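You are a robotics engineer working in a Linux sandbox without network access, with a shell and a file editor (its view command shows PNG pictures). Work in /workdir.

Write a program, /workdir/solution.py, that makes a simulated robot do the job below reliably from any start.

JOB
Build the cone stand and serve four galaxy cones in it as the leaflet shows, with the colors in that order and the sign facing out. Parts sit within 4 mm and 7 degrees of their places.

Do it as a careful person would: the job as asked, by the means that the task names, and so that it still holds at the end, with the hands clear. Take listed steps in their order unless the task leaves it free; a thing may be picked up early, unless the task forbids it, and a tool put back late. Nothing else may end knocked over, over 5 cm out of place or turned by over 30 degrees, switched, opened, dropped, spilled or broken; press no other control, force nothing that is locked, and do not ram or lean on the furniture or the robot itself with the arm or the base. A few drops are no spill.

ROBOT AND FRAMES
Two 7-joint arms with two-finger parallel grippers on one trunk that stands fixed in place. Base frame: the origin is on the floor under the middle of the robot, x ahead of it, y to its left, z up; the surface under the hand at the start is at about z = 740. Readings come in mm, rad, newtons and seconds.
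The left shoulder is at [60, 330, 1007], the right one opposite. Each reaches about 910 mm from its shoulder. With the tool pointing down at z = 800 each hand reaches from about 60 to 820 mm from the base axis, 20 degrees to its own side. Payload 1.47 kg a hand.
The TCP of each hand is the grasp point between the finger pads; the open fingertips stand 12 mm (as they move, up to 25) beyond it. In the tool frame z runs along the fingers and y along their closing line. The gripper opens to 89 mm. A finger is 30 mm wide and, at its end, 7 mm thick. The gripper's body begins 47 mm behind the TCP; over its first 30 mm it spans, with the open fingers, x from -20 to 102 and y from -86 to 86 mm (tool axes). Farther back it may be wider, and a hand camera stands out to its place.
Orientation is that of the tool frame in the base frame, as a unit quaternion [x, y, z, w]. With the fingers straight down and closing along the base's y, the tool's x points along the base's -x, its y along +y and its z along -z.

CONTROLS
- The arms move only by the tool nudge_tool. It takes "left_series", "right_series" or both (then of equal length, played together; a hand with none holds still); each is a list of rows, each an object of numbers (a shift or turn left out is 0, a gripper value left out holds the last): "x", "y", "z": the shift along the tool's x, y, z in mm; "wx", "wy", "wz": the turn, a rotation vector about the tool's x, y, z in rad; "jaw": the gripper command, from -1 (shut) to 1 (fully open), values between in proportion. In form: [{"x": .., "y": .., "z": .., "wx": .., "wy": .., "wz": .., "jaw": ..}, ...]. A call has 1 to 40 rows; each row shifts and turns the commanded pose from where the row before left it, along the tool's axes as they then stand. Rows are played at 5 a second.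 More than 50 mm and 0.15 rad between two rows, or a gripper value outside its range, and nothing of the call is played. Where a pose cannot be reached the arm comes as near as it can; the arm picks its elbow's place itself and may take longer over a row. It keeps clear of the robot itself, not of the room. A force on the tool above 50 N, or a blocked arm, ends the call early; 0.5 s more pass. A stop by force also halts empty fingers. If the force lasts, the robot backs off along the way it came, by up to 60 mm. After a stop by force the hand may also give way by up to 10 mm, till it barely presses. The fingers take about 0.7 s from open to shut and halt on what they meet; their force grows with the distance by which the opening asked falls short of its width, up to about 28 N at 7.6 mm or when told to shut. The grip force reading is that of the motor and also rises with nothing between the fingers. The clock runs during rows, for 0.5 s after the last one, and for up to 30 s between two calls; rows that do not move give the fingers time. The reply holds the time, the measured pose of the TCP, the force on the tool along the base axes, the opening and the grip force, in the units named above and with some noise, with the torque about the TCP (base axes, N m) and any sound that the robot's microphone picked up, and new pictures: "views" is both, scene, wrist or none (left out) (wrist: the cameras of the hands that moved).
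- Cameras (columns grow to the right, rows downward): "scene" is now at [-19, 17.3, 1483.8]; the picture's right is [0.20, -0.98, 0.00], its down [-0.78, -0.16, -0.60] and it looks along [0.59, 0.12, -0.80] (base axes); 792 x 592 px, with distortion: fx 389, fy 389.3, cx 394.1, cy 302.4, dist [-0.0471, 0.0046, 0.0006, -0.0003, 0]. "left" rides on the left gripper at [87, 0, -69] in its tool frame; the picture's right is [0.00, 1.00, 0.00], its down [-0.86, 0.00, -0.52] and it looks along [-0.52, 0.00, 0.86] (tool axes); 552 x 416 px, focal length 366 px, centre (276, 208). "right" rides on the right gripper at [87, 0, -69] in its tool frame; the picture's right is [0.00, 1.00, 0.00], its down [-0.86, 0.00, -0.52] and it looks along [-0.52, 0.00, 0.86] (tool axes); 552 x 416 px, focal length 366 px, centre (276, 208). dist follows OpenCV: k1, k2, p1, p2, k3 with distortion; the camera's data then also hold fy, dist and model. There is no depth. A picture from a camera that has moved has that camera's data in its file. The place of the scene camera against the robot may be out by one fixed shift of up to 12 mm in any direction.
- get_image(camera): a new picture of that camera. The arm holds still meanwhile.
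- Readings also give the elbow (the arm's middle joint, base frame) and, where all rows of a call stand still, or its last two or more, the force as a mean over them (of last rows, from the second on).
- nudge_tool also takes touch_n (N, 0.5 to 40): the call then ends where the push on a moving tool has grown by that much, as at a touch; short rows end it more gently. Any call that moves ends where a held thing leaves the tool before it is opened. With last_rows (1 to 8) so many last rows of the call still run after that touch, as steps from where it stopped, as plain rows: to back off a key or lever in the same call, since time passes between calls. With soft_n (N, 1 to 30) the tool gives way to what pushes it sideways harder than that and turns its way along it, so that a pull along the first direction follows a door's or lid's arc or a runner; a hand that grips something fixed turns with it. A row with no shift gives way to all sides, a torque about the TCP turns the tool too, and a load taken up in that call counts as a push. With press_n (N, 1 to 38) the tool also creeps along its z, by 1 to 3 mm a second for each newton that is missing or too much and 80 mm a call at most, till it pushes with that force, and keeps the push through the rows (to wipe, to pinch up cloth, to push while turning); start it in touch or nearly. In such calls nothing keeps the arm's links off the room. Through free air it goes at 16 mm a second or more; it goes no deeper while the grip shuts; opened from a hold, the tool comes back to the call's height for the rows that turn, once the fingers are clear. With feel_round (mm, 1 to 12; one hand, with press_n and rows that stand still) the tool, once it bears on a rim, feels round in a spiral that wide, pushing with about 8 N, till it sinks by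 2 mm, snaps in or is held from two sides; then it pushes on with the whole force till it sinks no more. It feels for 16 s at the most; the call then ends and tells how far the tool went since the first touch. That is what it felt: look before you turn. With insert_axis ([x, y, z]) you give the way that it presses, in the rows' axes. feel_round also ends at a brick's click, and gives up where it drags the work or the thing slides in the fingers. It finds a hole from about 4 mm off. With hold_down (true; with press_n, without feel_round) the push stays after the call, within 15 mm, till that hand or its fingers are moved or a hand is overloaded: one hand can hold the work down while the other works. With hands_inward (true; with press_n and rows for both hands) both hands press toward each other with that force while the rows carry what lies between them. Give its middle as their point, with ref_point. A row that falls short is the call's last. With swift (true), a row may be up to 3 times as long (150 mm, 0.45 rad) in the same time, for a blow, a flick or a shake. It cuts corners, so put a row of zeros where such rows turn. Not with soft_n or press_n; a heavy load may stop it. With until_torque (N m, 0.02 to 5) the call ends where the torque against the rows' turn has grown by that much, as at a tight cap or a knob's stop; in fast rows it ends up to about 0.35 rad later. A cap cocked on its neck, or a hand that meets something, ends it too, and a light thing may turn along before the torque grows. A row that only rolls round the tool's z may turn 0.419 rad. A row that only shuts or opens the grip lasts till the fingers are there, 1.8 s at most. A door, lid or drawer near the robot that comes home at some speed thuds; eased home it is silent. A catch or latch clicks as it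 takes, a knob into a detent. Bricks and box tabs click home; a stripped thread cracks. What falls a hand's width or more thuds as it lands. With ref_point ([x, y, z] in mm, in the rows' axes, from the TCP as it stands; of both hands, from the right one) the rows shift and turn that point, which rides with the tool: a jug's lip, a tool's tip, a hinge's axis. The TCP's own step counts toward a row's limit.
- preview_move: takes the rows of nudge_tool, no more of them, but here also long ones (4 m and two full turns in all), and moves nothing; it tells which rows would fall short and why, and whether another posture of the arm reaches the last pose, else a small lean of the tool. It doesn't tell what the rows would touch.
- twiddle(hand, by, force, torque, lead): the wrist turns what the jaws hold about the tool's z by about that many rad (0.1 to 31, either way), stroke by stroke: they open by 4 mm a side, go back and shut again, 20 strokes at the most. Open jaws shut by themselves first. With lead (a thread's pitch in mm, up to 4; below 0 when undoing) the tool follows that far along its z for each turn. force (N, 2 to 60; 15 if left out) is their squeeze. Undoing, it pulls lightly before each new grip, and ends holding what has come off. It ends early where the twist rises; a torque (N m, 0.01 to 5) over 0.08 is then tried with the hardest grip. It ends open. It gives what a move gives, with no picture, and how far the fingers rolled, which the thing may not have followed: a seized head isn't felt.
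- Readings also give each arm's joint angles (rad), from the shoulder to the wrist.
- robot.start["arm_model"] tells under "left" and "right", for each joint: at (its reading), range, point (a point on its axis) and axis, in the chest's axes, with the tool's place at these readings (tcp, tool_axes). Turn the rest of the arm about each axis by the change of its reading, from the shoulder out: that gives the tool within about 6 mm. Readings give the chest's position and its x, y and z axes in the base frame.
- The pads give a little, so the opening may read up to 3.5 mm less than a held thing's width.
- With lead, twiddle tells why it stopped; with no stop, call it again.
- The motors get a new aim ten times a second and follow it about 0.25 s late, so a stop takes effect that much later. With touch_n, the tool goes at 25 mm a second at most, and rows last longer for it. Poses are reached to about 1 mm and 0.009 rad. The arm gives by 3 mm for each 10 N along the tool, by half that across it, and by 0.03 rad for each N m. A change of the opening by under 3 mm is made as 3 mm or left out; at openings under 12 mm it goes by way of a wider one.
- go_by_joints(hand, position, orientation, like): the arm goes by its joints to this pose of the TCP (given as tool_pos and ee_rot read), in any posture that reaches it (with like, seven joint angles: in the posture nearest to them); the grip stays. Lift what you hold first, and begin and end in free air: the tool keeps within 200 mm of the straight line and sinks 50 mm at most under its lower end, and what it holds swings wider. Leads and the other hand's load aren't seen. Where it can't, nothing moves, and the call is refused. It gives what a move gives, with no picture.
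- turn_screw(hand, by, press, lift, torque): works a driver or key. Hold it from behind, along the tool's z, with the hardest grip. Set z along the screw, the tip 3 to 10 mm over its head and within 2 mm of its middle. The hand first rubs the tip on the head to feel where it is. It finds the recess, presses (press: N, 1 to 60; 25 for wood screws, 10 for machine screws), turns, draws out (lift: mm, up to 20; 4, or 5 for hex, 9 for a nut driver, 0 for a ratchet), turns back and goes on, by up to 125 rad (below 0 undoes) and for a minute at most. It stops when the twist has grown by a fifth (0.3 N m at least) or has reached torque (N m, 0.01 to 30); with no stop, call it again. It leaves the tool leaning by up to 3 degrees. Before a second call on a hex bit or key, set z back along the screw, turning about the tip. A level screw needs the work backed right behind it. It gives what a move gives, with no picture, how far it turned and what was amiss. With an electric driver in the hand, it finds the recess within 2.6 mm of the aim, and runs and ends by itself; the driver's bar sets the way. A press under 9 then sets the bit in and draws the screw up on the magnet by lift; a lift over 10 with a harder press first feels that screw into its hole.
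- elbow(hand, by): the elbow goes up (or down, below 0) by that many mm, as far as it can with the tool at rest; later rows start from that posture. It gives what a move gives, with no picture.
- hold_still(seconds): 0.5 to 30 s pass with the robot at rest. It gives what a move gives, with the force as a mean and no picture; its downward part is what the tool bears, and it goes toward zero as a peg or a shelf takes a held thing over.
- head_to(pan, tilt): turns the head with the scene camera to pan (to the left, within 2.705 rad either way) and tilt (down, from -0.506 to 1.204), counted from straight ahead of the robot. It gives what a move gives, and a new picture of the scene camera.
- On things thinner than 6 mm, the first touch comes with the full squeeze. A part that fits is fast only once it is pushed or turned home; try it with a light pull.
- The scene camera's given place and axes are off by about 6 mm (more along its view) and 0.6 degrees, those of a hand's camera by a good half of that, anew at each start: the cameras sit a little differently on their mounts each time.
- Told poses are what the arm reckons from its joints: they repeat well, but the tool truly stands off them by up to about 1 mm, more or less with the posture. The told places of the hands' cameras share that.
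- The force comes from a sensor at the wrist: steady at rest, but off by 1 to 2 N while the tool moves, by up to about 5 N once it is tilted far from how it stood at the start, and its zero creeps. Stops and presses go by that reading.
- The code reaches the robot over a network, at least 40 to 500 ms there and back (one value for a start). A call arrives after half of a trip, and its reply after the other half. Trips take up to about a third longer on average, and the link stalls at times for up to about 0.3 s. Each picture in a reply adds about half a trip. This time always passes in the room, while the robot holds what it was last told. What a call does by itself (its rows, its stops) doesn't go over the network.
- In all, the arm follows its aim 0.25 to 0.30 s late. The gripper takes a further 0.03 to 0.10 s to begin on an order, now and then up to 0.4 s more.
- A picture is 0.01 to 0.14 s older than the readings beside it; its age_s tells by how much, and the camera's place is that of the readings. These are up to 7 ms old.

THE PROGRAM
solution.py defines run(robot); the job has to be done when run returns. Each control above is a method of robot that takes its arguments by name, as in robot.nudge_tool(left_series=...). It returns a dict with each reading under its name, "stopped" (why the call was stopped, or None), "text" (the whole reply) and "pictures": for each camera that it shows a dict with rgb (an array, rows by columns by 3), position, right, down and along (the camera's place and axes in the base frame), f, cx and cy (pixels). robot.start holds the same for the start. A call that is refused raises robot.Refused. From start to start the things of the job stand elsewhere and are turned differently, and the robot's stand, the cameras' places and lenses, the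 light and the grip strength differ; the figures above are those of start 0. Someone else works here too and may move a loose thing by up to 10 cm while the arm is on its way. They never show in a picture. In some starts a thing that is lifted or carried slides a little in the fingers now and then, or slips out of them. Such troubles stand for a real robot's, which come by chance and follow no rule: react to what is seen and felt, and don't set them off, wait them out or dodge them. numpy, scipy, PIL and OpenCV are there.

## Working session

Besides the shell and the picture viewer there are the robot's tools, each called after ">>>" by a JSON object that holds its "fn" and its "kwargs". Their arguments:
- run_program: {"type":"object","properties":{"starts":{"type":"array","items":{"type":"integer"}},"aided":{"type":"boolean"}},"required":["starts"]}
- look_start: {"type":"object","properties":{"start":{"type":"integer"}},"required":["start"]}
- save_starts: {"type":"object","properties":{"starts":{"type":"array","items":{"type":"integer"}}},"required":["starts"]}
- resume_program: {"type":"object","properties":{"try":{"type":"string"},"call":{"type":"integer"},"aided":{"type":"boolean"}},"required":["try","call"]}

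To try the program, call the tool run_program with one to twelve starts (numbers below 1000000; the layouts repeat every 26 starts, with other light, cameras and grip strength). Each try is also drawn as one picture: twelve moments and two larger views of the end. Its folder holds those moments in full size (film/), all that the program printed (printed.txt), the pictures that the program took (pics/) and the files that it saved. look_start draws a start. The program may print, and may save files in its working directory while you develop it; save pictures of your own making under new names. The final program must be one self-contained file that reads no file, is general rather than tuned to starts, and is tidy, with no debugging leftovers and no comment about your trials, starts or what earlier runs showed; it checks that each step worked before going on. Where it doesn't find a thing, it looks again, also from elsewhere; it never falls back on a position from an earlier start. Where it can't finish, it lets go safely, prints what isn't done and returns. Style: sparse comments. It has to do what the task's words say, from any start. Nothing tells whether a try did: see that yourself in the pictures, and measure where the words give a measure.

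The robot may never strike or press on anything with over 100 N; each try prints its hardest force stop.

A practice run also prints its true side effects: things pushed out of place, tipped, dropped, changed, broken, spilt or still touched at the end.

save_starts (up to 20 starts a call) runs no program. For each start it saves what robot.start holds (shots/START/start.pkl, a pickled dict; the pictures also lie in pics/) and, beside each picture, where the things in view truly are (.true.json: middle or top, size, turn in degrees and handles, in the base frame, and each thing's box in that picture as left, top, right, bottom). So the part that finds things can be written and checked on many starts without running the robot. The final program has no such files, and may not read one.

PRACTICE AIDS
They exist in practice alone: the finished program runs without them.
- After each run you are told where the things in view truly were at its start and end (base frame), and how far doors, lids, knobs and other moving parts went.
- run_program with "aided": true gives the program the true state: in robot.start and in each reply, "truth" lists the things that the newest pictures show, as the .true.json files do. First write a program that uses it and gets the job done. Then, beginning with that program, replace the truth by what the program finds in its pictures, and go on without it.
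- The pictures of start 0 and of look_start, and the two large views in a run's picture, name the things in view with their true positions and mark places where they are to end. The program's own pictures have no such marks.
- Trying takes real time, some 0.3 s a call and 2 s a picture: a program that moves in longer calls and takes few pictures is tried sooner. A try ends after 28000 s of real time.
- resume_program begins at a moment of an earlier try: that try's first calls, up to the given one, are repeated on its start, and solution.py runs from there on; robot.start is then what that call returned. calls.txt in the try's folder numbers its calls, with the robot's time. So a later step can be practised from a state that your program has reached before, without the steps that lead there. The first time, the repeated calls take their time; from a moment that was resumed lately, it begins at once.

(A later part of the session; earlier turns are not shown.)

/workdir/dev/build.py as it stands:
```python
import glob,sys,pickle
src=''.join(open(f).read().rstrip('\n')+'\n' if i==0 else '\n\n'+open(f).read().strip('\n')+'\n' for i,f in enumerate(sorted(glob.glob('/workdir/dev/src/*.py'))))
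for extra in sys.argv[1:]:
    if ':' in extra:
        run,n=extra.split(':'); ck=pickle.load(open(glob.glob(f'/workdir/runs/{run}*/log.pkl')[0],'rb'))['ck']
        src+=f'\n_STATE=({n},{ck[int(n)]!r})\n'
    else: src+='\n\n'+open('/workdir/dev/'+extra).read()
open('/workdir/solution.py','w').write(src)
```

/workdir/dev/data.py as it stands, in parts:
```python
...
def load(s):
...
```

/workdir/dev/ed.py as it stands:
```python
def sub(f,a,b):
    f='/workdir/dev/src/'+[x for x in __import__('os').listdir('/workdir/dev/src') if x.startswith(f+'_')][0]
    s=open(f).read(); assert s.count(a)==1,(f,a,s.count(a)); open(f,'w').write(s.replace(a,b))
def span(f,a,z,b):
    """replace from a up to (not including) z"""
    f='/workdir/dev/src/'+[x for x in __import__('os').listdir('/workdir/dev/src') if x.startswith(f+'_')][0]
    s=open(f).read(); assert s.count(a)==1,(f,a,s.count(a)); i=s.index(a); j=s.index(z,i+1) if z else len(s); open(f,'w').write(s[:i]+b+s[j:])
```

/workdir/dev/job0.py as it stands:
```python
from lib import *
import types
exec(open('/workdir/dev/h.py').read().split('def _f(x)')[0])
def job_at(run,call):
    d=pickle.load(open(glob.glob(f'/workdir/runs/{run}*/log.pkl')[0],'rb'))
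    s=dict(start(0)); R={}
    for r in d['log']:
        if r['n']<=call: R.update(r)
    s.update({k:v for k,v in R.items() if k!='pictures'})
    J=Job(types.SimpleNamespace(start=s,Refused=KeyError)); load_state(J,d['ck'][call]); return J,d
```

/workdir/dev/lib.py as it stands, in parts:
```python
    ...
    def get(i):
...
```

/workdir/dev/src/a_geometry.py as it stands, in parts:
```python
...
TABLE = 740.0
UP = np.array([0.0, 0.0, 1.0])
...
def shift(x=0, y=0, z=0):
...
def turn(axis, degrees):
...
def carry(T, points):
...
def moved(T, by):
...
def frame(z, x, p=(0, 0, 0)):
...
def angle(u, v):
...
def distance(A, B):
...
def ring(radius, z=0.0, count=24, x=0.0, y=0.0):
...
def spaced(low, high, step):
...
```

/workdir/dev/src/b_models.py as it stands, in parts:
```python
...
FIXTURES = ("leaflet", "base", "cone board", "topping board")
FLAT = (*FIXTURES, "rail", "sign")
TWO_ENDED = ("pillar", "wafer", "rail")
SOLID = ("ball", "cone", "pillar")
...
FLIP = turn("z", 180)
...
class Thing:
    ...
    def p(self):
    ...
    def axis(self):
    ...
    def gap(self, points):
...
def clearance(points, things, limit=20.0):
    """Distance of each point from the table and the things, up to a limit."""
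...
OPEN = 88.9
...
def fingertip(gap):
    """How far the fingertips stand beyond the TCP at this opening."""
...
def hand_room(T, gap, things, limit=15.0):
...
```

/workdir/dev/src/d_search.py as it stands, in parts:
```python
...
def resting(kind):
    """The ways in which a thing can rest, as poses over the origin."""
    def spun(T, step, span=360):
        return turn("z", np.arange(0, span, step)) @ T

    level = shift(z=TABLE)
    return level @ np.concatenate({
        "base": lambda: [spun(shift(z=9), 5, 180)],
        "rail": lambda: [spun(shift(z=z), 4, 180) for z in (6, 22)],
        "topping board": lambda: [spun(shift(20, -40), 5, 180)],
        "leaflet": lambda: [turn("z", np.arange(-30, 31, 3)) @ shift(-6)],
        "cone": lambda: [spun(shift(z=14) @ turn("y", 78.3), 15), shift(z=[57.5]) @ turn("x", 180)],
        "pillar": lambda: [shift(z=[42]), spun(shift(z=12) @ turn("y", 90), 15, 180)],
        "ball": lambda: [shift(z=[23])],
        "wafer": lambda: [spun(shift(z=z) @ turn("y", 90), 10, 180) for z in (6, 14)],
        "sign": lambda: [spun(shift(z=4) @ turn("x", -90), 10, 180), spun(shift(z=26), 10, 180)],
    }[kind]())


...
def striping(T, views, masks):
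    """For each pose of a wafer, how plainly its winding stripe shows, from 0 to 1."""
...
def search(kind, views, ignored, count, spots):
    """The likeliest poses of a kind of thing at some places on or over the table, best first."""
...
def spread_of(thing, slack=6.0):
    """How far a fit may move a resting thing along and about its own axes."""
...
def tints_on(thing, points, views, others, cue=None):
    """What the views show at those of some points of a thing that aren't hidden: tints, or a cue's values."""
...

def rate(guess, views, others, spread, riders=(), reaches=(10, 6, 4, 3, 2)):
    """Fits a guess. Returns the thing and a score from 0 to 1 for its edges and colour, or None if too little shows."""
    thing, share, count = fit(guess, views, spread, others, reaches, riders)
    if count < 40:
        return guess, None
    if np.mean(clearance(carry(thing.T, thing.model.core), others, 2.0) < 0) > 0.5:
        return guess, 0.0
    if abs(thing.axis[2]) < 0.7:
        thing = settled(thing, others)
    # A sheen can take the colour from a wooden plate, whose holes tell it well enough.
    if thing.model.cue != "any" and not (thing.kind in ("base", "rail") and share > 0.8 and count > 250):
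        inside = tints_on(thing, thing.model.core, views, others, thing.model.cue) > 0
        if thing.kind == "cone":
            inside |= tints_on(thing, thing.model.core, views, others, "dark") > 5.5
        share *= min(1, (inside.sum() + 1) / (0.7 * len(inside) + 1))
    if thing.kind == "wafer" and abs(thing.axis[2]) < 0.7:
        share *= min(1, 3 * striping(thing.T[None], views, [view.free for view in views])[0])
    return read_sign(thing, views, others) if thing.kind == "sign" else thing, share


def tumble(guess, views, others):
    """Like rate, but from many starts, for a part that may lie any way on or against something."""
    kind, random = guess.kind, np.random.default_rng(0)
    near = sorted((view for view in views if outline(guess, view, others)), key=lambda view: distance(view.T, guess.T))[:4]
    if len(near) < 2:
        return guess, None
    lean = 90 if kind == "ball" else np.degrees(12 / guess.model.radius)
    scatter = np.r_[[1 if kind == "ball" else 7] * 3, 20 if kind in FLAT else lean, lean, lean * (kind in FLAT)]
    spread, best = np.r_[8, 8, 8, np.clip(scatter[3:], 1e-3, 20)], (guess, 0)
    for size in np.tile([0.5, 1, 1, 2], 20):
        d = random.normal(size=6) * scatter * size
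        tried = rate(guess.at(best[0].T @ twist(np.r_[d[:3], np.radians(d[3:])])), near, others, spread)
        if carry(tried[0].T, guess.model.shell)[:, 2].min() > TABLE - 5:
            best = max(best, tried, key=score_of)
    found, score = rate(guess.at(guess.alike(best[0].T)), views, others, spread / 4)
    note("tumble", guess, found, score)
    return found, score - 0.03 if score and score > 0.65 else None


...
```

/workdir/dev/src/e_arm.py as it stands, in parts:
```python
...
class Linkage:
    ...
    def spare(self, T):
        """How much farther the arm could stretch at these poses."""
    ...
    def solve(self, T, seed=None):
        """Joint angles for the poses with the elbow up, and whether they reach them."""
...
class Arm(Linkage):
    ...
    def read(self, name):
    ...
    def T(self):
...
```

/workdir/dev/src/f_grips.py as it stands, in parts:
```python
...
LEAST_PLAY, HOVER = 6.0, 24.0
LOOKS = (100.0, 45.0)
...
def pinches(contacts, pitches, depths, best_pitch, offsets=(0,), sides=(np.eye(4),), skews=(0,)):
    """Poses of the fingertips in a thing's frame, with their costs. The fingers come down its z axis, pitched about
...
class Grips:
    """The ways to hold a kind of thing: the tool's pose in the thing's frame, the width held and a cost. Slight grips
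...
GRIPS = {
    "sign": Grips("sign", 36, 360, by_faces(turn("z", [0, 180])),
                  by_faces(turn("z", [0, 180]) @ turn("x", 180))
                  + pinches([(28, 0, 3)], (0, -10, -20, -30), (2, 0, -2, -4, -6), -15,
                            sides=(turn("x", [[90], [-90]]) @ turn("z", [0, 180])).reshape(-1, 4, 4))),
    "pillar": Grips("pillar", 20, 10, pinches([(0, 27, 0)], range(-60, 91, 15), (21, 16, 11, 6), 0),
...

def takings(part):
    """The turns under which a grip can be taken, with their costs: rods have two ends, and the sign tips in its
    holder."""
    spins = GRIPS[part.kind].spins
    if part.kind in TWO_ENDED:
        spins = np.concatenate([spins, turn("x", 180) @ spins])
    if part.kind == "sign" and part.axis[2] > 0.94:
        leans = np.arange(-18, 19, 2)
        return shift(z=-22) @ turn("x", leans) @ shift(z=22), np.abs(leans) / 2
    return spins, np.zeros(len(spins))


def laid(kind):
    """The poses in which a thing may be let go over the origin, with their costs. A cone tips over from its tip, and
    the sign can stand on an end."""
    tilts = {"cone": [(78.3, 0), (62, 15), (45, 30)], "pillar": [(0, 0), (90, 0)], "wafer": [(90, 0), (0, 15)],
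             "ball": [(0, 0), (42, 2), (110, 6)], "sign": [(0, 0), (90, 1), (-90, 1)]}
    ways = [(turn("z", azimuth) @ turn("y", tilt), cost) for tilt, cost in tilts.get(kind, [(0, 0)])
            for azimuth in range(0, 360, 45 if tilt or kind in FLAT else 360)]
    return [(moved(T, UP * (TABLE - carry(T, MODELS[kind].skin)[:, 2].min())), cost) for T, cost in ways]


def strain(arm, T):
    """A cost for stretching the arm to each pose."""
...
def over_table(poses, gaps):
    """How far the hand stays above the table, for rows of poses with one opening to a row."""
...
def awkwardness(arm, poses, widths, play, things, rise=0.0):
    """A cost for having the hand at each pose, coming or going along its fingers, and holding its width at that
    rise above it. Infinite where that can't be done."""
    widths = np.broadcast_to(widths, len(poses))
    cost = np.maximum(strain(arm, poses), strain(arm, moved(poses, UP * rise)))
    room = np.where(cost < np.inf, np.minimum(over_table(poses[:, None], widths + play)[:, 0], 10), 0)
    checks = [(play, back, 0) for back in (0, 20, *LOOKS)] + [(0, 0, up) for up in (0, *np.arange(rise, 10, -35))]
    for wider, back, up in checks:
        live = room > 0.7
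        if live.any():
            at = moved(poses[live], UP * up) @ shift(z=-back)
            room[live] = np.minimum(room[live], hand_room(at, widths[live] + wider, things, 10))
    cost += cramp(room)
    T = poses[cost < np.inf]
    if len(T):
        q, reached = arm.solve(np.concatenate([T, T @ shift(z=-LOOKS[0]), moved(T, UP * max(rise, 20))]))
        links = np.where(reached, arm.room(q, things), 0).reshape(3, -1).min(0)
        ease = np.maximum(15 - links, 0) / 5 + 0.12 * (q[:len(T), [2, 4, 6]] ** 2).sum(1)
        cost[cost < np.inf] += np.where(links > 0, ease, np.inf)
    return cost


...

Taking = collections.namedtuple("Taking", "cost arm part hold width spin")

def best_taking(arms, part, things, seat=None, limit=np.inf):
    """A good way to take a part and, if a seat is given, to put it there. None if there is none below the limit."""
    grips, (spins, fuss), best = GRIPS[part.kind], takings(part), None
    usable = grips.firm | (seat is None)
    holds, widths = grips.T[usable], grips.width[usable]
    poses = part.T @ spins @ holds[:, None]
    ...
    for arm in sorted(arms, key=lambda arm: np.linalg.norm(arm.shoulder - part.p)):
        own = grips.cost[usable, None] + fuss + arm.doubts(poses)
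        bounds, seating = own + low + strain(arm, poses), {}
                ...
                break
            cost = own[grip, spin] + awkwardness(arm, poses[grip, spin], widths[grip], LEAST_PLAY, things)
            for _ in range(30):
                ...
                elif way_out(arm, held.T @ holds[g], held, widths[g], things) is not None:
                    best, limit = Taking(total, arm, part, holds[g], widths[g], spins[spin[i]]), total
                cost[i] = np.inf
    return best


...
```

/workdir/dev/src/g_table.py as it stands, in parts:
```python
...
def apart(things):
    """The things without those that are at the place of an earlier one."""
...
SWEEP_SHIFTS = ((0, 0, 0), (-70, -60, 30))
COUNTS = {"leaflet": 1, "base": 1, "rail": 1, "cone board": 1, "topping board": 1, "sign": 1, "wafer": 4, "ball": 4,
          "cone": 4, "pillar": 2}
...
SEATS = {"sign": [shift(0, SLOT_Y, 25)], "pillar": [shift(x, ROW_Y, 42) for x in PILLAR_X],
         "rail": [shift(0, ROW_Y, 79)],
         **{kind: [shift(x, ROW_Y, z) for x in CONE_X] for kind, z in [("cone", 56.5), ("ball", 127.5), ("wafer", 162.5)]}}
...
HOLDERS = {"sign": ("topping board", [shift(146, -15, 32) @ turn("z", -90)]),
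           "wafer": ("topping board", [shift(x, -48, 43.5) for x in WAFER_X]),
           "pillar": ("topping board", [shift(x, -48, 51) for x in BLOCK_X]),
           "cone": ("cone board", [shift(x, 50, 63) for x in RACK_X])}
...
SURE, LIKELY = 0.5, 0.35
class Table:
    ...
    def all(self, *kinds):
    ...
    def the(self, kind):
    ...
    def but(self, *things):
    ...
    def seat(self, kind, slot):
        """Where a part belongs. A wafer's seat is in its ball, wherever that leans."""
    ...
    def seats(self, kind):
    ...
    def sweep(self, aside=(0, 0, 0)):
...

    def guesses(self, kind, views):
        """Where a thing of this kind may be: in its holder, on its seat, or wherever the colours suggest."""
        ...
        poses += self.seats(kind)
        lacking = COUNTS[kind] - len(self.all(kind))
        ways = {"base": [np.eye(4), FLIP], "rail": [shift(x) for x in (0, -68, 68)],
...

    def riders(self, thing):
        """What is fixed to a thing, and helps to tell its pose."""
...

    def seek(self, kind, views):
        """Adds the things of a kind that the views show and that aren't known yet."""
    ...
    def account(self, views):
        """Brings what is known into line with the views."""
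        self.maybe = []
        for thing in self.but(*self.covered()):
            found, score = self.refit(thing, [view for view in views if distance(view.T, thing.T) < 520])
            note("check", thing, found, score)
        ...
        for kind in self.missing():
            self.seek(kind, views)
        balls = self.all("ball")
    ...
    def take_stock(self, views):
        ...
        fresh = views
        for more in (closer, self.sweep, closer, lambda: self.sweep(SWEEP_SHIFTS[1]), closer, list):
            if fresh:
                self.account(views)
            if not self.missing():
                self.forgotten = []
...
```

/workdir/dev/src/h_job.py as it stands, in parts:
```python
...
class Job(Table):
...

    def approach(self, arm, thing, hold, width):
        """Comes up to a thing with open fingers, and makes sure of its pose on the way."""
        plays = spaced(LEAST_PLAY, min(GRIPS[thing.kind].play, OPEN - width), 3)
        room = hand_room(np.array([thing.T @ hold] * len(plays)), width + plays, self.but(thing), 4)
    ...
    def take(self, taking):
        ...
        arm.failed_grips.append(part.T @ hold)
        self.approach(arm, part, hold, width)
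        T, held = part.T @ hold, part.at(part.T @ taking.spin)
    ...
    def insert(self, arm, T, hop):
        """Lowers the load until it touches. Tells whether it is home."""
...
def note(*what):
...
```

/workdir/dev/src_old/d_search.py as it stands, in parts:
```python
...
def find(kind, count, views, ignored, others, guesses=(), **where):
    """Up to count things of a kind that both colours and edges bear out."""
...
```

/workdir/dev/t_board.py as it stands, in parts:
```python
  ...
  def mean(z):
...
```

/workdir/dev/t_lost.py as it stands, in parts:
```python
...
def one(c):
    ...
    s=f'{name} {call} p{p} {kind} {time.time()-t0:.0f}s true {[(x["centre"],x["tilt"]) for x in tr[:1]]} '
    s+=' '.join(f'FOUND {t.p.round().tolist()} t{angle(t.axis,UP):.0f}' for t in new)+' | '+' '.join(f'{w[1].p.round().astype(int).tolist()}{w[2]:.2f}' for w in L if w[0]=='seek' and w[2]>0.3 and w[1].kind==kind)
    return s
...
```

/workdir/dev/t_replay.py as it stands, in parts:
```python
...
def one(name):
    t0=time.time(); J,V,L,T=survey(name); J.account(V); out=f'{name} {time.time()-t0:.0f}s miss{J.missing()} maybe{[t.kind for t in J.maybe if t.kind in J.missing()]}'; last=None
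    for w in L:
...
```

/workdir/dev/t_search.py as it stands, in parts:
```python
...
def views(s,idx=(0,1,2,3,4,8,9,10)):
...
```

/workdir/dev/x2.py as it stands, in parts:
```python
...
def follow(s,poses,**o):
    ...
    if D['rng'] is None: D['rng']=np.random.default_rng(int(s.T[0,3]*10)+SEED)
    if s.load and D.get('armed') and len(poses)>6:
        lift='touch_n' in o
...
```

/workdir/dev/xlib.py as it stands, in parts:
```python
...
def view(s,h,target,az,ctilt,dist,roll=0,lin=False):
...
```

```bash
cd /workdir/dev; cat > /tmp/e.py <<'E'
import sys; sys.path.insert(0,'/workdir/dev')
from ed import *
sub('d','''"wafer": lambda: [spun(shift(z=z) @ turn("y", 90), 10, 180) for z in (6, 14)],''',
'''"wafer": lambda: [shift(z=[37.5]), *(spun(shift(z=z) @ turn("y", 90), 10, 180) for z in (6, 14))],''')
sub('d','''def rate(guess,''','''def rests(thing, others):
    """Whether a thing could stay as it is: borne round its middle, and not sunk into anything."""
    points = carry(thing.T, thing.model.skin)
    gaps = clearance(points, others, 8.0)
    borne = (points[gaps < 6] - thing.p) @ ring(1, 0, 8).T
    return np.mean(gaps < -3) < 0.1 and borne.max(0, initial=-np.inf).min() > -8


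def close_to(thing, views):
    return [view for view in views if distance(view.T, thing.T) < 520]


def rate(guess,''')
sub('d','score - 0.03 if score and score > 0.65 else None','score - 0.03 if score and score > 0.7 else None')
sub('g','[view for view in views if distance(view.T, thing.T) < 520]','close_to(thing, views)')
span('g','    def guesses(self, kind, views):','        lacking =','''    def homes(self, kind):
        """The places made for a kind of thing: those in its holder, and its seats."""
        holder, places = HOLDERS.get(kind, (None, []))
        return [board.T @ place for board in self.all(holder) for place in places] + self.seats(kind)

    def guesses(self, kind, views):
        """Where a thing of this kind may be: where it was, in a place made for it, or wherever the colours suggest."""
        poses = [thing.T for thing in self.forgotten if thing.kind == kind] + self.homes(kind)
        if kind == "cone board":
            under = [frame(UP, rail.T[:3, 0], [*rail.p[:2], TABLE]) for rail in self.all("rail")]
            return [Thing(kind, T) for T in poses + [T @ way @ shift(y=52) for T in under for way in (np.eye(4), FLIP)]]
''')
span('g','    def seek(self, kind, views):','        self.maybe = []\n        for thing in self.but','''    def oddness(self, thing, views):
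        """How much less a find is to be trusted for the way it lies."""
        if not self.begun or thing.kind in FIXTURES or any(distance(T, thing.T) < 8 for T in self.homes(thing.kind)):
            return 0.0
        plain = thing.kind != "wafer" or striping(thing.T[None], views, [view.free for view in views])[0] > 0.2
        return 0.25 if plain and rests(thing, self.things) else 0.5

    def seek(self, kind, views, caution):
        """Adds the things of a kind that the views show and that aren't known yet."""
        rated = [rate(guess, close_to(guess, views) or views, self.things, spread_of(guess), self.riders(guess))
                 for guess in self.guesses(kind, views)]
        if self.begun and kind in SEATS:
            likeliest = apart([thing for thing, _ in sorted(filter(score_of, rated), key=score_of, reverse=True)])[:3]
            rated += [tumble(thing, close_to(thing, views), self.things) for thing in likeliest]
        rated = [(thing, score, self.oddness(thing, views)) for thing, score in rated if score and score > SURE / 2]
        for thing, score, odd in sorted(rated, key=lambda find: find[2] - find[1]):
            inside = carry(thing.T, thing.model.core)
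            clash = [other for other in self.all(kind, *SOLID) if np.mean(other.gap(inside) < -1) > 0.15]
            if len(self.all(kind)) < COUNTS[kind] and (kind in FLAT or not clash):
                shown = len(tints_on(thing, thing.model.core, close_to(thing, views), self.things)) / len(inside)
                note("seek", thing, odd, shown, score)
                (self.things if score > SURE + caution * odd and shown > 1.2 else self.maybe).append(thing)

    def account(self, views, caution):
        """Brings what is known into line with the views."""
''')
sub('g','self.seek(kind, views)','self.seek(kind, views, caution)')
sub('g','''        for more in (closer, self.sweep, closer, lambda: self.sweep(SWEEP_SHIFTS[1]), closer, list):
            if fresh:
                self.account(views)
''','''        for caution, more in [(1, closer), (1, self.sweep), (1, closer), (0.6, lambda: self.sweep(SWEEP_SHIFTS[1])),
                              (0.6, closer), (0.2, list)]:
            if fresh or caution < 1:
                self.account(views, caution)
''')
# opening for leaned sign grips
span('f','def takings(part):','def laid(','''def takings(part):
    """The turns under which a grip can be taken, and how far each moves the part before it is held: rods have two
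    ends, and the sign tips in its holder."""
    spins = GRIPS[part.kind].spins
    if part.kind in TWO_ENDED:
        spins = np.concatenate([spins, turn("x", 180) @ spins])
    if part.kind == "sign" and part.axis[2] > 0.94:
        leans = np.arange(-18, 19, 2)
        return shift(z=-22) @ turn("x", leans) @ shift(z=22), 48 * np.abs(np.sin(np.radians(leans)))
    return spins, np.zeros(len(spins))


''')
sub('f','''    widths = np.broadcast_to(widths, len(poses))
    cost = np.maximum(strain(arm, poses), strain(arm, moved(poses, UP * rise)))
    room = np.where(cost < np.inf, np.minimum(over_table(poses[:, None], widths + play)[:, 0], 10), 0)
    checks = [(play, back, 0) for back in (0, 20, *LOOKS)] + [(0, 0, up) for up in (0, *np.arange(rise, 10, -35))]
    for wider, back, up in checks:
        live = room > 0.7
        if live.any():
            at = moved(poses[live], UP * up) @ shift(z=-back)
            room[live] = np.minimum(room[live], hand_room(at, widths[live] + wider, things, 10))
''','''    widths = np.broadcast_to(widths, len(poses))
    cost = np.maximum(strain(arm, poses), strain(arm, moved(poses, UP * rise)))
    room = np.where(cost < np.inf, np.minimum(over_table(poses[:, None], widths + play)[:, 0], 10), 0)
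    checks = ([(widths + play, back, 0) for back in (0, 20, *LOOKS)]
              + [(widths, 0, up) for up in (0, *np.arange(rise, 10, -35))])
    for gaps, back, up in checks:
        live = room > 0.7
        if live.any():
            at = moved(poses[live], UP * up) @ shift(z=-back)
            room[live] = np.minimum(room[live], hand_room(at, gaps[live], things, 10))
''')
sub('f','"cost arm part hold width spin"','"cost arm part hold width spin play"')
sub('f','''(spins, fuss), best = GRIPS[part.kind], takings(part), None
''','''(spins, sway), best = GRIPS[part.kind], takings(part), None
    plays = LEAST_PLAY + 2 * sway
''')
sub('f','+ fuss +','+ sway / 1.7 +')
sub('f','widths[grip], LEAST_PLAY, things)','widths[grip], plays[spin], things)')
sub('f','spins[spin[i]]), total','spins[spin[i]], plays[spin[i]]), total')
sub('h','def approach(self, arm, thing, hold, width):','def approach(self, arm, thing, hold, width, play=LEAST_PLAY):')
sub('h','plays = spaced(LEAST_PLAY, min(GRIPS[thing.kind].play, OPEN - width), 3)','plays = spaced(play, min(GRIPS[thing.kind].play, OPEN - width), 3)')
sub('h','self.approach(arm, part, hold, width)','self.approach(arm, part, hold, width, taking.play)')
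E
python3 /tmp/e.py; sed -i 's/J.account(V)/J.account(V,1)/; s/{w\[2\]:.2f}/{w[-1]:.2f}o{w[2]}/; s/w\[2\]>0.3/w[-1]>0.45/' t_lost.py; cat t_replay.py; cat > /tmp/t5.py <<'E'
import sys; sys.path.insert(0,'/workdir/dev')
from job0 import *
import re
seen=set()
for f in sorted(glob.glob('/workdir/runs/0[234]*/notes.txt'))[::-1]:
    name=f.split('/')[-2]; lay=int(name.split('start')[1])%26
    m=re.search(r'\[(\d+) p\d+ \d+s\] plan sign@\[(\d+), (-?\d+), 77\d\].* (True|False) ([\d.]+)',open(f).read())
    if not m or lay in seen or int(m[1])>90: continue
    try: J,d=job_at(name,int(m[1]))
    except Exception as e: continue
    seen.add(lay); s=J.the('sign'); t=best_taking(J.arms,s,J.but(s),J.seat('sign',0)); direct=bool(t); t=t or best_taking(J.arms,s,J.but(s))
    print(lay,m[2],m[3],m[4],m[5],'->',direct,t and (round(t.cost,1),t.arm.side,round(t.play),round(angle(t.spin[:3,2],UP))))
E
export OMP_NUM_THREADS=1 OPENBLAS_NUM_THREADS=1; python3 /tmp/t5.py
```

```text
"""replays the survey's first stocktaking on the pictures of runs: t_replay.py RUNDIRPREFIX..."""
from lib import *
import types,multiprocessing as mp
def survey(name):
    d,get,n=run_views(name); V=[get(i) for i in range(22)]; J=Job(types.SimpleNamespace(start=start(0),Refused=KeyError)); L=[]
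    Job.seek.__globals__['note']=lambda *w:L.append(w); scene,V=V[0],V[1:]
    J.top=table_top(V[:13]); J.things=search("leaflet",[scene]+V[:13],[],1,J.top[J.top[:,0]>600]); b=search("base",V[:13],J.things,1,J.top)[0]
    J.things.append(max((rate(g,V,J.things,spread_of(g)) for g in (b,b.at(b.T@FLIP))),key=score_of)[0])
    return J,V,L,list({(t['name'],tuple(t['centre'])):t for r in d['log'][:76] for t in r.get('truth',[])}.values())
def one(name):
    t0=time.time(); J,V,L,T=survey(name); J.account(V); out=f'{name} {time.time()-t0:.0f}s miss{J.missing()} maybe{[t.kind for t in J.maybe if t.kind in J.missing()]}'; last=None
    for w in L:
        if w[0]!='seek' or w[1] not in J.things: continue
        t=w[1]; nm={'cone':'waffle','ball':f'{t.colour} ice','base':'stand base'}.get(t.kind,t.kind)
        e=min([np.linalg.norm(t.p-x['centre']) for x in T if nm in x['name']],default=0)
        if w[2]<0.7 or (e>3.5 and t.kind!='wafer'): out+=f' {t.kind}{w[2]*100:.0f}'+(f'!{e:.0f}' if e>3.5 and t.kind!='wafer' else '')
    return out
if __name__=='__main__':
    names=[f.split('/')[-2] for a in sys.argv[1:] for f in sorted(glob.glob(f'/workdir/runs/{a}*/log.pkl'))]
    for o in mp.Pool(2).imap(one,names): print(o,flush=True)
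25 846 -66 False 18.85 -> False None
22 771 -209 True 4.31 -> True (np.float64(4.3), 'right', 6, 0)
18 847 -215 True 13.52 -> True (np.float64(13.5), 'right', 32, 16)
15 810 -228 True 8.06 -> True (np.float64(8.0), 'right', 16, 6)
3 798 -114 True 8.80 -> True (np.float64(8.8), 'right', 13, 4)
21 798 -215 True 7.20 -> True (np.float64(7.2), 'right', 13, 4)
20 799 -214 True 5.81 -> True (np.float64(5.8), 'right', 13, 4)
9 798 -214 True 7.33 -> True (np.float64(7.5), 'right', 13, 4)
6 867 -239 True 15.43 -> True (np.float64(15.2), 'right', 36, 18)
17 836 -116 True 14.62 -> True (np.float64(14.4), 'right', 36, 18)
16 797 -114 True 9.89 -> True (np.float64(9.8), 'right', 23, 10)
14 798 -215 True 6.12 -> True (np.float64(6.1), 'right', 13, 4)
5 797 -166 True 6.74 -> True (np.float64(6.7), 'right', 16, 6)
11 797 -115 True 9.83 -> True (np.float64(9.9), 'right', 16, 6)
8 798 -214 True 5.93 -> True (np.float64(6.0), 'right', 16, 6)
4 799 -216 True 5.56 -> True (np.float64(5.5), 'right', 13, 4)
2 796 -164 True 7.58 -> True (np.float64(7.6), 'right', 13, 4)
1 800 -116 True 6.09 -> True (np.float64(8.4), 'right', 13, 4)
0 797 -214 True 4.63 -> True (np.float64(6.0), 'right', 16, 6)
7 798 -214 True 4.38 -> True (np.float64(6.0), 'right', 16, 6)
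```

```bash
cd /workdir/dev; export OMP_NUM_THREADS=1 OPENBLAS_NUM_THREADS=1; python3 t_log.py 043_start233 116 130 | cut -c1-130; cat > /tmp/t6.py <<'E'
import sys; sys.path.insert(0,'/workdir/dev')
from job0 import *
J,d=job_at('043_start233',74); s=J.the('sign'); oth=J.but(s); arm=J.arms[1]
print([ (t.kind,t.p.round().tolist()) for t in oth if distance(t.T,s.T)<200])
g=GRIPS['sign']; spins,sway=takings(s)
for k in range(len(spins)):
    P=s.T@spins[k]@g.T; out=[]
    for play in (6,6+sway[k],6+2*sway[k]):
        off=(6+2*sway[k]-play)/2*np.sign((s.T@spins[k])[0,2])*-1
        c=g.cost+awkwardness(arm,moved(P,[off,0,0]),g.width,play,oth); out.append((round(c.min(),1),int(c.argmin())))
    if min(o[0] for o in out)<np.inf:
        i=min(out)[1]; print(round(angle(spins[k][:3,2],UP)),out,P[i][:3,2].round(2),P[i][:3,3].round(),arm.spare(P[i]).round(1), [(str(t),hand_room(P[i],20,[t]).round()) for t in oth if hand_room(P[i],20,[t])<10])
E
python3 /tmp/t6.py
```

```text
116 nudge r 1 249.5 [ 808 -173  864] z [ 0.24  0.7  -0.67] q [-0.1  1.   0.3  1.   0.7  0.9 -2.1] F [0 0 0] g 41.5 
117 hold_still
118 get_image
119 nudge r 7 253.4 [ 820 -133  828] z [ 0.25  0.71 -0.65] q [-0.1  1.2  0.3  0.9  0.7  0.9 -2.1] F [0 0 0] g 41.5 
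120 nudge r 1 254.3 [ 820 -134  828] z [ 0.25  0.72 -0.65] q [-0.1  1.2  0.3  0.9  0.7  0.9 -2.1] F [0 0 0] g 41.5 
121 hold_still
122 get_image
123 nudge r 9 258.4 [ 832 -103  800] z [ 0.26  0.72 -0.65] q [ 0.   1.3  0.3  0.7  0.7  0.9 -2.1] F [0 1 0] g 41.5 
124 nudge r 1 259.3 [ 831 -101  800] z [ 0.26  0.71 -0.65] q [ 0.   1.3  0.3  0.7  0.7  0.9 -2.1] F [0 1 0] g 41.5 
125 nudge r 1 260.2 [ 830 -101  799] z [ 0.26  0.71 -0.65] q [ 0.   1.3  0.3  0.7  0.7  0.9 -2.1] F [0 0 0] g 41.5 
126 nudge r 3 262.0 [ 830 -101  800] z [ 0.26  0.71 -0.65] q [ 0.   1.3  0.3  0.7  0.7  0.9 -2.1] F [-3  1  3] g 6.5 
127 hold_still
128 get_image
129 nudge r 3 264.8 [ 816 -102  801] z [ 0.27  0.72 -0.65] q [-0.   1.2  0.3  0.9  0.7  0.8 -2.1] F [ 2  1 -1] g 6.0 
130 nudge r 11 267.6 [ 816 -101  854] z [ 0.26  0.71 -0.65] q [-0.   1.1  0.3  0.9  0.7  0.8 -2.1] F [ 0  0 -1] g 6.0 
[('topping board', [701.0, -51.0, 740.0]), ('wafer', [666.0, -99.0, 784.0]), ('wafer', [702.0, -99.0, 784.0]), ('wafer', [737.0, -99.0, 784.0]), ('wafer', [774.0, -98.0, 784.0]), ('ball', [737.0, -161.0, 764.0]), ('ball', [742.0, 102.0, 763.0])]
```

```bash
cd /workdir/dev; export OMP_NUM_THREADS=1 OPENBLAS_NUM_THREADS=1; cat > /tmp/t6.py <<'E'
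import sys; sys.path.insert(0,'/workdir/dev')
from job0 import *
for call in (74,106):
  J,d=job_at('043_start233',call); s=J.the('sign'); oth=J.but(s); arm=J.arms[1]
  print(s.T.round(2)[:3],arm.shoulder)
  g=GRIPS['sign']; spins,sway=takings(s)
  for k in range(len(spins)):
    P=s.T@spins[k]@g.T; out=[]
    for play in (6,6+sway[k],6+2*sway[k]):
        off=(6+2*sway[k]-play)/2*np.sign((s.T@spins[k])[0,2])*-1
        c=g.cost+awkwardness(arm,moved(P,[off,0,0]),g.width,play,oth); out.append((float(round(c.min(),1)),int(c.argmin())))
    if min(o[0] for o in out)<np.inf:
        i=min(out)[1]; print(round(angle(spins[k][:3,2],UP)),out,P[i][:3,2].round(2),P[i][:3,3].round(),arm.spare(P[i]).round(1), [(str(t),float(hand_room(P[i],20,[t]).round())) for t in oth if hand_room(P[i],20,[t])<10])
    elif k<2 or k>len(spins)-3: print(k,arm.spare(P).max().round(1))
E
python3 /tmp/t6.py; python3 - <<'E'
import pickle
d=pickle.load(open('/workdir/runs/043_start233/log.pkl','rb')); print([r['chest position'] for r in d['log'] if 'chest position' in r][0])
E
```

```text
[[ 0.0000e+00  1.0000e+00  1.0000e-02  8.4650e+02]
 [-1.0000e+00  0.0000e+00 -1.0000e-02 -6.5610e+01]
 [-1.0000e-02 -1.0000e-02  1.0000e+00  7.7217e+02]] [  60.  -330.2 1007. ]
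0 72.1
1 72.8
17 68.6
18 65.3
[[ 0.0000e+00  1.0000e+00 -3.0000e-02  8.4743e+02]
 [-1.0000e+00  0.0000e+00  0.0000e+00 -6.6050e+01]
 [ 0.0000e+00  3.0000e-02  1.0000e+00  7.7422e+02]] [  60.  -330.2 1007. ]
0 72.0
1 72.7
17 64.7
18 [(inf, 0), (12.1, 60), (9.8, 57)] [ 0.23  0.71 -0.67] [ 832. -103.  798.] 1.3 [('wafer', 9.0)]
[0.0, -0.2, 1007.0]
```

```bash
cd /workdir/dev; export OMP_NUM_THREADS=1 OPENBLAS_NUM_THREADS=1; cat > /tmp/t6.py <<'E'
import sys; sys.path.insert(0,'/workdir/dev')
from job0 import *
J,d=job_at('043_start233',74); s=J.the('sign'); oth=J.but(s); arm=J.arms[1]
rows=[];tips=[]
for side in (0,180):
 for x in (0,-26,26,-38,38):
  for z in (15,20):
   for p in range(-80,81,5):
    for dep in (15,9,5):
        rows.append((side,x,z,p,dep)); tips.append(pinches([(x,z,0)],[p],[dep],0,sides=turn('z',[side]))[0][0]@shift(z=-fingertip(6)))
tips=np.array(tips)
for lean in (14,16,18,20,22,24):
    sp=shift(z=-22)@turn('x',lean)@shift(z=22); P=s.T@sp@tips
    c=awkwardness(arm,P,6,6+96*np.sin(np.radians(lean)),oth); ok=np.flatnonzero(c<np.inf); spare=arm.spare(P)
    print(lean,len(ok),[(rows[i],float(spare[i].round(1)),float(c[i].round(1))) for i in ok[np.argsort(-spare[ok])][:3]])
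    sp_ok=np.flatnonzero((spare>5)&(c==np.inf)&(P[:,2,2]<0))
    if lean==18:
        for i in sp_ok[::max(1,len(sp_ok)//6)]: print('  ',rows[i],spare[i].round(),[(str(t),float(hand_room(P[i],36,[t]).round())) for t in oth if hand_room(P[i],36,[t])<2], arm.solve(P[i])[1], arm.solve(P[i])[0].round(1))
E
python3 /tmp/t6.py
```

```text
14 0 []
16 0 []
18 64 [((180, -38, 20, 25, 5), 8.3, 3.0), ((0, 38, 20, -25, 5), 8.3, 3.0), ((0, 38, 20, -30, 5), 8.1, 1.8)]
   (0, 26, 20, -30, 5) 6.0 [('wafer', -0.0)] [ True] [[0.1 1.3 0.1 0.7 0.5 0.9 1.4]]
   (0, 26, 20, -25, 5) 6.0 [('wafer', -2.0)] [ True] [[0.2 1.2 0.1 0.7 0.4 0.9 1.5]]
   (180, -26, 20, 25, 5) 6.0 [('wafer', -2.0)] [ True] [[ 0.2  1.2  0.1  0.7  0.4  0.9 -1.7]]
   (180, -26, 20, 30, 5) 6.0 [('wafer', -0.0)] [ True] [[ 0.1  1.3  0.1  0.7  0.5  0.9 -1.7]]
20 100 [((180, -38, 20, 25, 5), 16.6, 3.8), ((0, 38, 20, -25, 5), 16.6, 3.7), ((180, -38, 20, 30, 5), 16.1, 2.0)]
22 159 [((180, -38, 20, 25, 5), 24.6, 5.4), ((0, 38, 20, -25, 5), 24.6, 5.2), ((180, -38, 20, 30, 5), 23.9, 2.9)]
24 195 [((0, 38, 20, -25, 5), 32.4, 6.6), ((180, -38, 20, 25, 5), 32.4, 6.8), ((180, -38, 20, 30, 5), 31.4, 3.5)]
```

```bash
cd /workdir/dev; export OMP_NUM_THREADS=1 OPENBLAS_NUM_THREADS=1; cat > /tmp/e.py <<'E'
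import sys; sys.path.insert(0,'/workdir/dev')
from ed import *
sub('f','np.arange(-18, 19, 2)','np.arange(-22, 23, 2)')
sub('f','+ sway / 1.7 +','+ np.maximum(sway / 1.7, 1.6 * sway - 15) +')
sub('f','Grips("sign", 36,','Grips("sign", 42,')
E
python3 /tmp/e.py; python3 /tmp/t5.py | awk '$2>830'; sed -i 's/J.account(V)/J.account(V,1)/; s/w\[2\]/w[-1]/g' t_replay.py; sed -i "s/^    J.top=table_top/    J.top=table_top/" t_replay.py; time python3 t_lost.py 043 041 037_start3 035 | cut -c1-230
```

```text
25 846 -66 False 18.85 -> False (np.float64(20.2), 'right', 39, 20)
18 847 -215 True 13.52 -> True (np.float64(13.5), 'right', 32, 16)
6 867 -239 True 15.43 -> True (np.float64(15.2), 'right', 36, 18)
17 836 -116 True 14.62 -> True (np.float64(14.4), 'right', 36, 18)
043_start223 339 p68 cone 20s true [([464.0, 457.0, 754.0], 79)] FOUND [464.0, 457.0, 755.0] t79 | [464, 457, 755]0.90o0.25
043_start223 415 p82 cone 26s true [([597.0, 318.0, 769.0], 88)] FOUND [597.0, 318.0, 768.0] t87 | [597, 318, 768]0.90o0.25
043_start223 563 p110 ball 11s true [([724.0, -127.0, 766.0], 21)] FOUND [725.0, -127.0, 767.0] t19 | [725, -127, 767]0.89o0.25
043_start223 672 p131 wafer 36s true [([695.0, 128.0, 745.0], 90)] FOUND [695.0, 129.0, 747.0] t88 | [695, 129, 747]0.88o0.25
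043_start223 796 p157 wafer 15s true [([667.0, -275.0, 783.0], 0)] FOUND [668.0, -275.0, 783.0] t2 | [668, -275, 783]0.95o0.0
043_start223 830 p164 wafer 16s true [([723.0, -122.0, 750.0], 98)] FOUND [724.0, -122.0, 751.0] t98 | [724, -122, 751]0.98o0.25 [693, 111, 754]0.62o0.5 [693, 111, 754]0.62o0.5
043_start223 1059 p206 wafer 19s true [([713.0, -131.0, 750.0], 99)] FOUND [714.0, -132.0, 750.0] t98 | [714, -132, 750]0.93o0.25
043_start226 703 p133 wafer 15s true [([627.0, -69.0, 777.0], 0)] FOUND [626.0, -68.0, 777.0] t1 | [626, -68, 777]0.88o0.25
043_start230 372 p76 cone 17s true [([659.0, 918.0, 14.0], 79)]  | 
043_start233 432 p78 cone 24s true [([465.0, 636.0, 754.0], 79)] FOUND [466.0, 635.0, 755.0] t78 | [466, 635, 755]0.92o0.25
043_start233 616 p113 ball 16s true [([657.0, 173.0, 762.0], 0)] FOUND [657.0, 172.0, 762.0] t1 | [657, 172, 762]0.96o0.25
043_start233 948 p175 wafer 16s true [] FOUND [764.0, -100.0, 783.0] t3 | [764, -100, 783]0.92o0.0
041_start150 175 p38 pillar 16s true [([216.0, -50.0, 751.0], 90)]  | 
037_start31 103 p25 sign 20s true [([761.0, -173.0, 761.0], 59)]  | [762, -175, 750]0.57o0.25 [765, -174, 750]0.55o0.25 [760, -176, 768]0.78o0.5 [763, -177, 750]0.51o0.25
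037_start35 104 p26 sign 13s true [([661.0, 105.0, 743.0], 90)] FOUND [663.0, 105.0, 746.0] t90 | [663, 105, 746]0.91o0.25
037_start35 301 p64 pillar 24s true [([697.0, 147.0, 782.0], 0)] FOUND [698.0, 146.0, 784.0] t0 | [698, 146, 784]0.86o0.25
037_start35 370 p77 pillar 21s true [([895.0, -258.0, 782.0], 0)] FOUND [896.0, -258.0, 783.0] t0 | [896, -258, 783]0.90o0.25
037_start35 446 p91 rail 59s true [([593.0, 223.0, 762.0], 180)] FOUND [660.0, 234.0, 762.0] t1 | [660, 234, 762]0.75o0.25
035_start41 452 p89 ball 1s true [([542.0, -223.0, 771.0], 0)] FOUND [543.0, -223.0, 772.0] t2 | [543, -223, 772]0.87o0.0
035_start41 487 p95 ball 2s true [([633.0, -68.0, 763.0], 116)] FOUND [636.0, -69.0, 767.0] t18 | [636, -69, 767]0.53o0.0
real	3m52.436s
user	6m22.644s
sys	0m17.448s
```

```bash
cd /workdir/dev; export OMP_NUM_THREADS=1 OPENBLAS_NUM_THREADS=1; sed -i 's/len(poses)>6/len(poses)>8/' x2.py; time python3 t_replay.py 043 041 | cut -c1-200
```

```text
043_start211 43s miss[] maybe[]
043_start223 46s miss[] maybe[]
043_start226 43s miss[] maybe[]
043_start230 43s miss[] maybe[]
043_start233 48s miss[] maybe[]
041_start121 49s miss[] maybe[]
041_start136 45s miss[] maybe[]
041_start139 45s miss[] maybe[]
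041_start150 47s miss[] maybe[]
041_start151 52s miss[] maybe[] cone91!4
real	3m59.067s
user	7m23.743s
sys	0m13.770s
```

```bash
cd /workdir/dev; python3 build.py h.py
```

```text
(no output)
```

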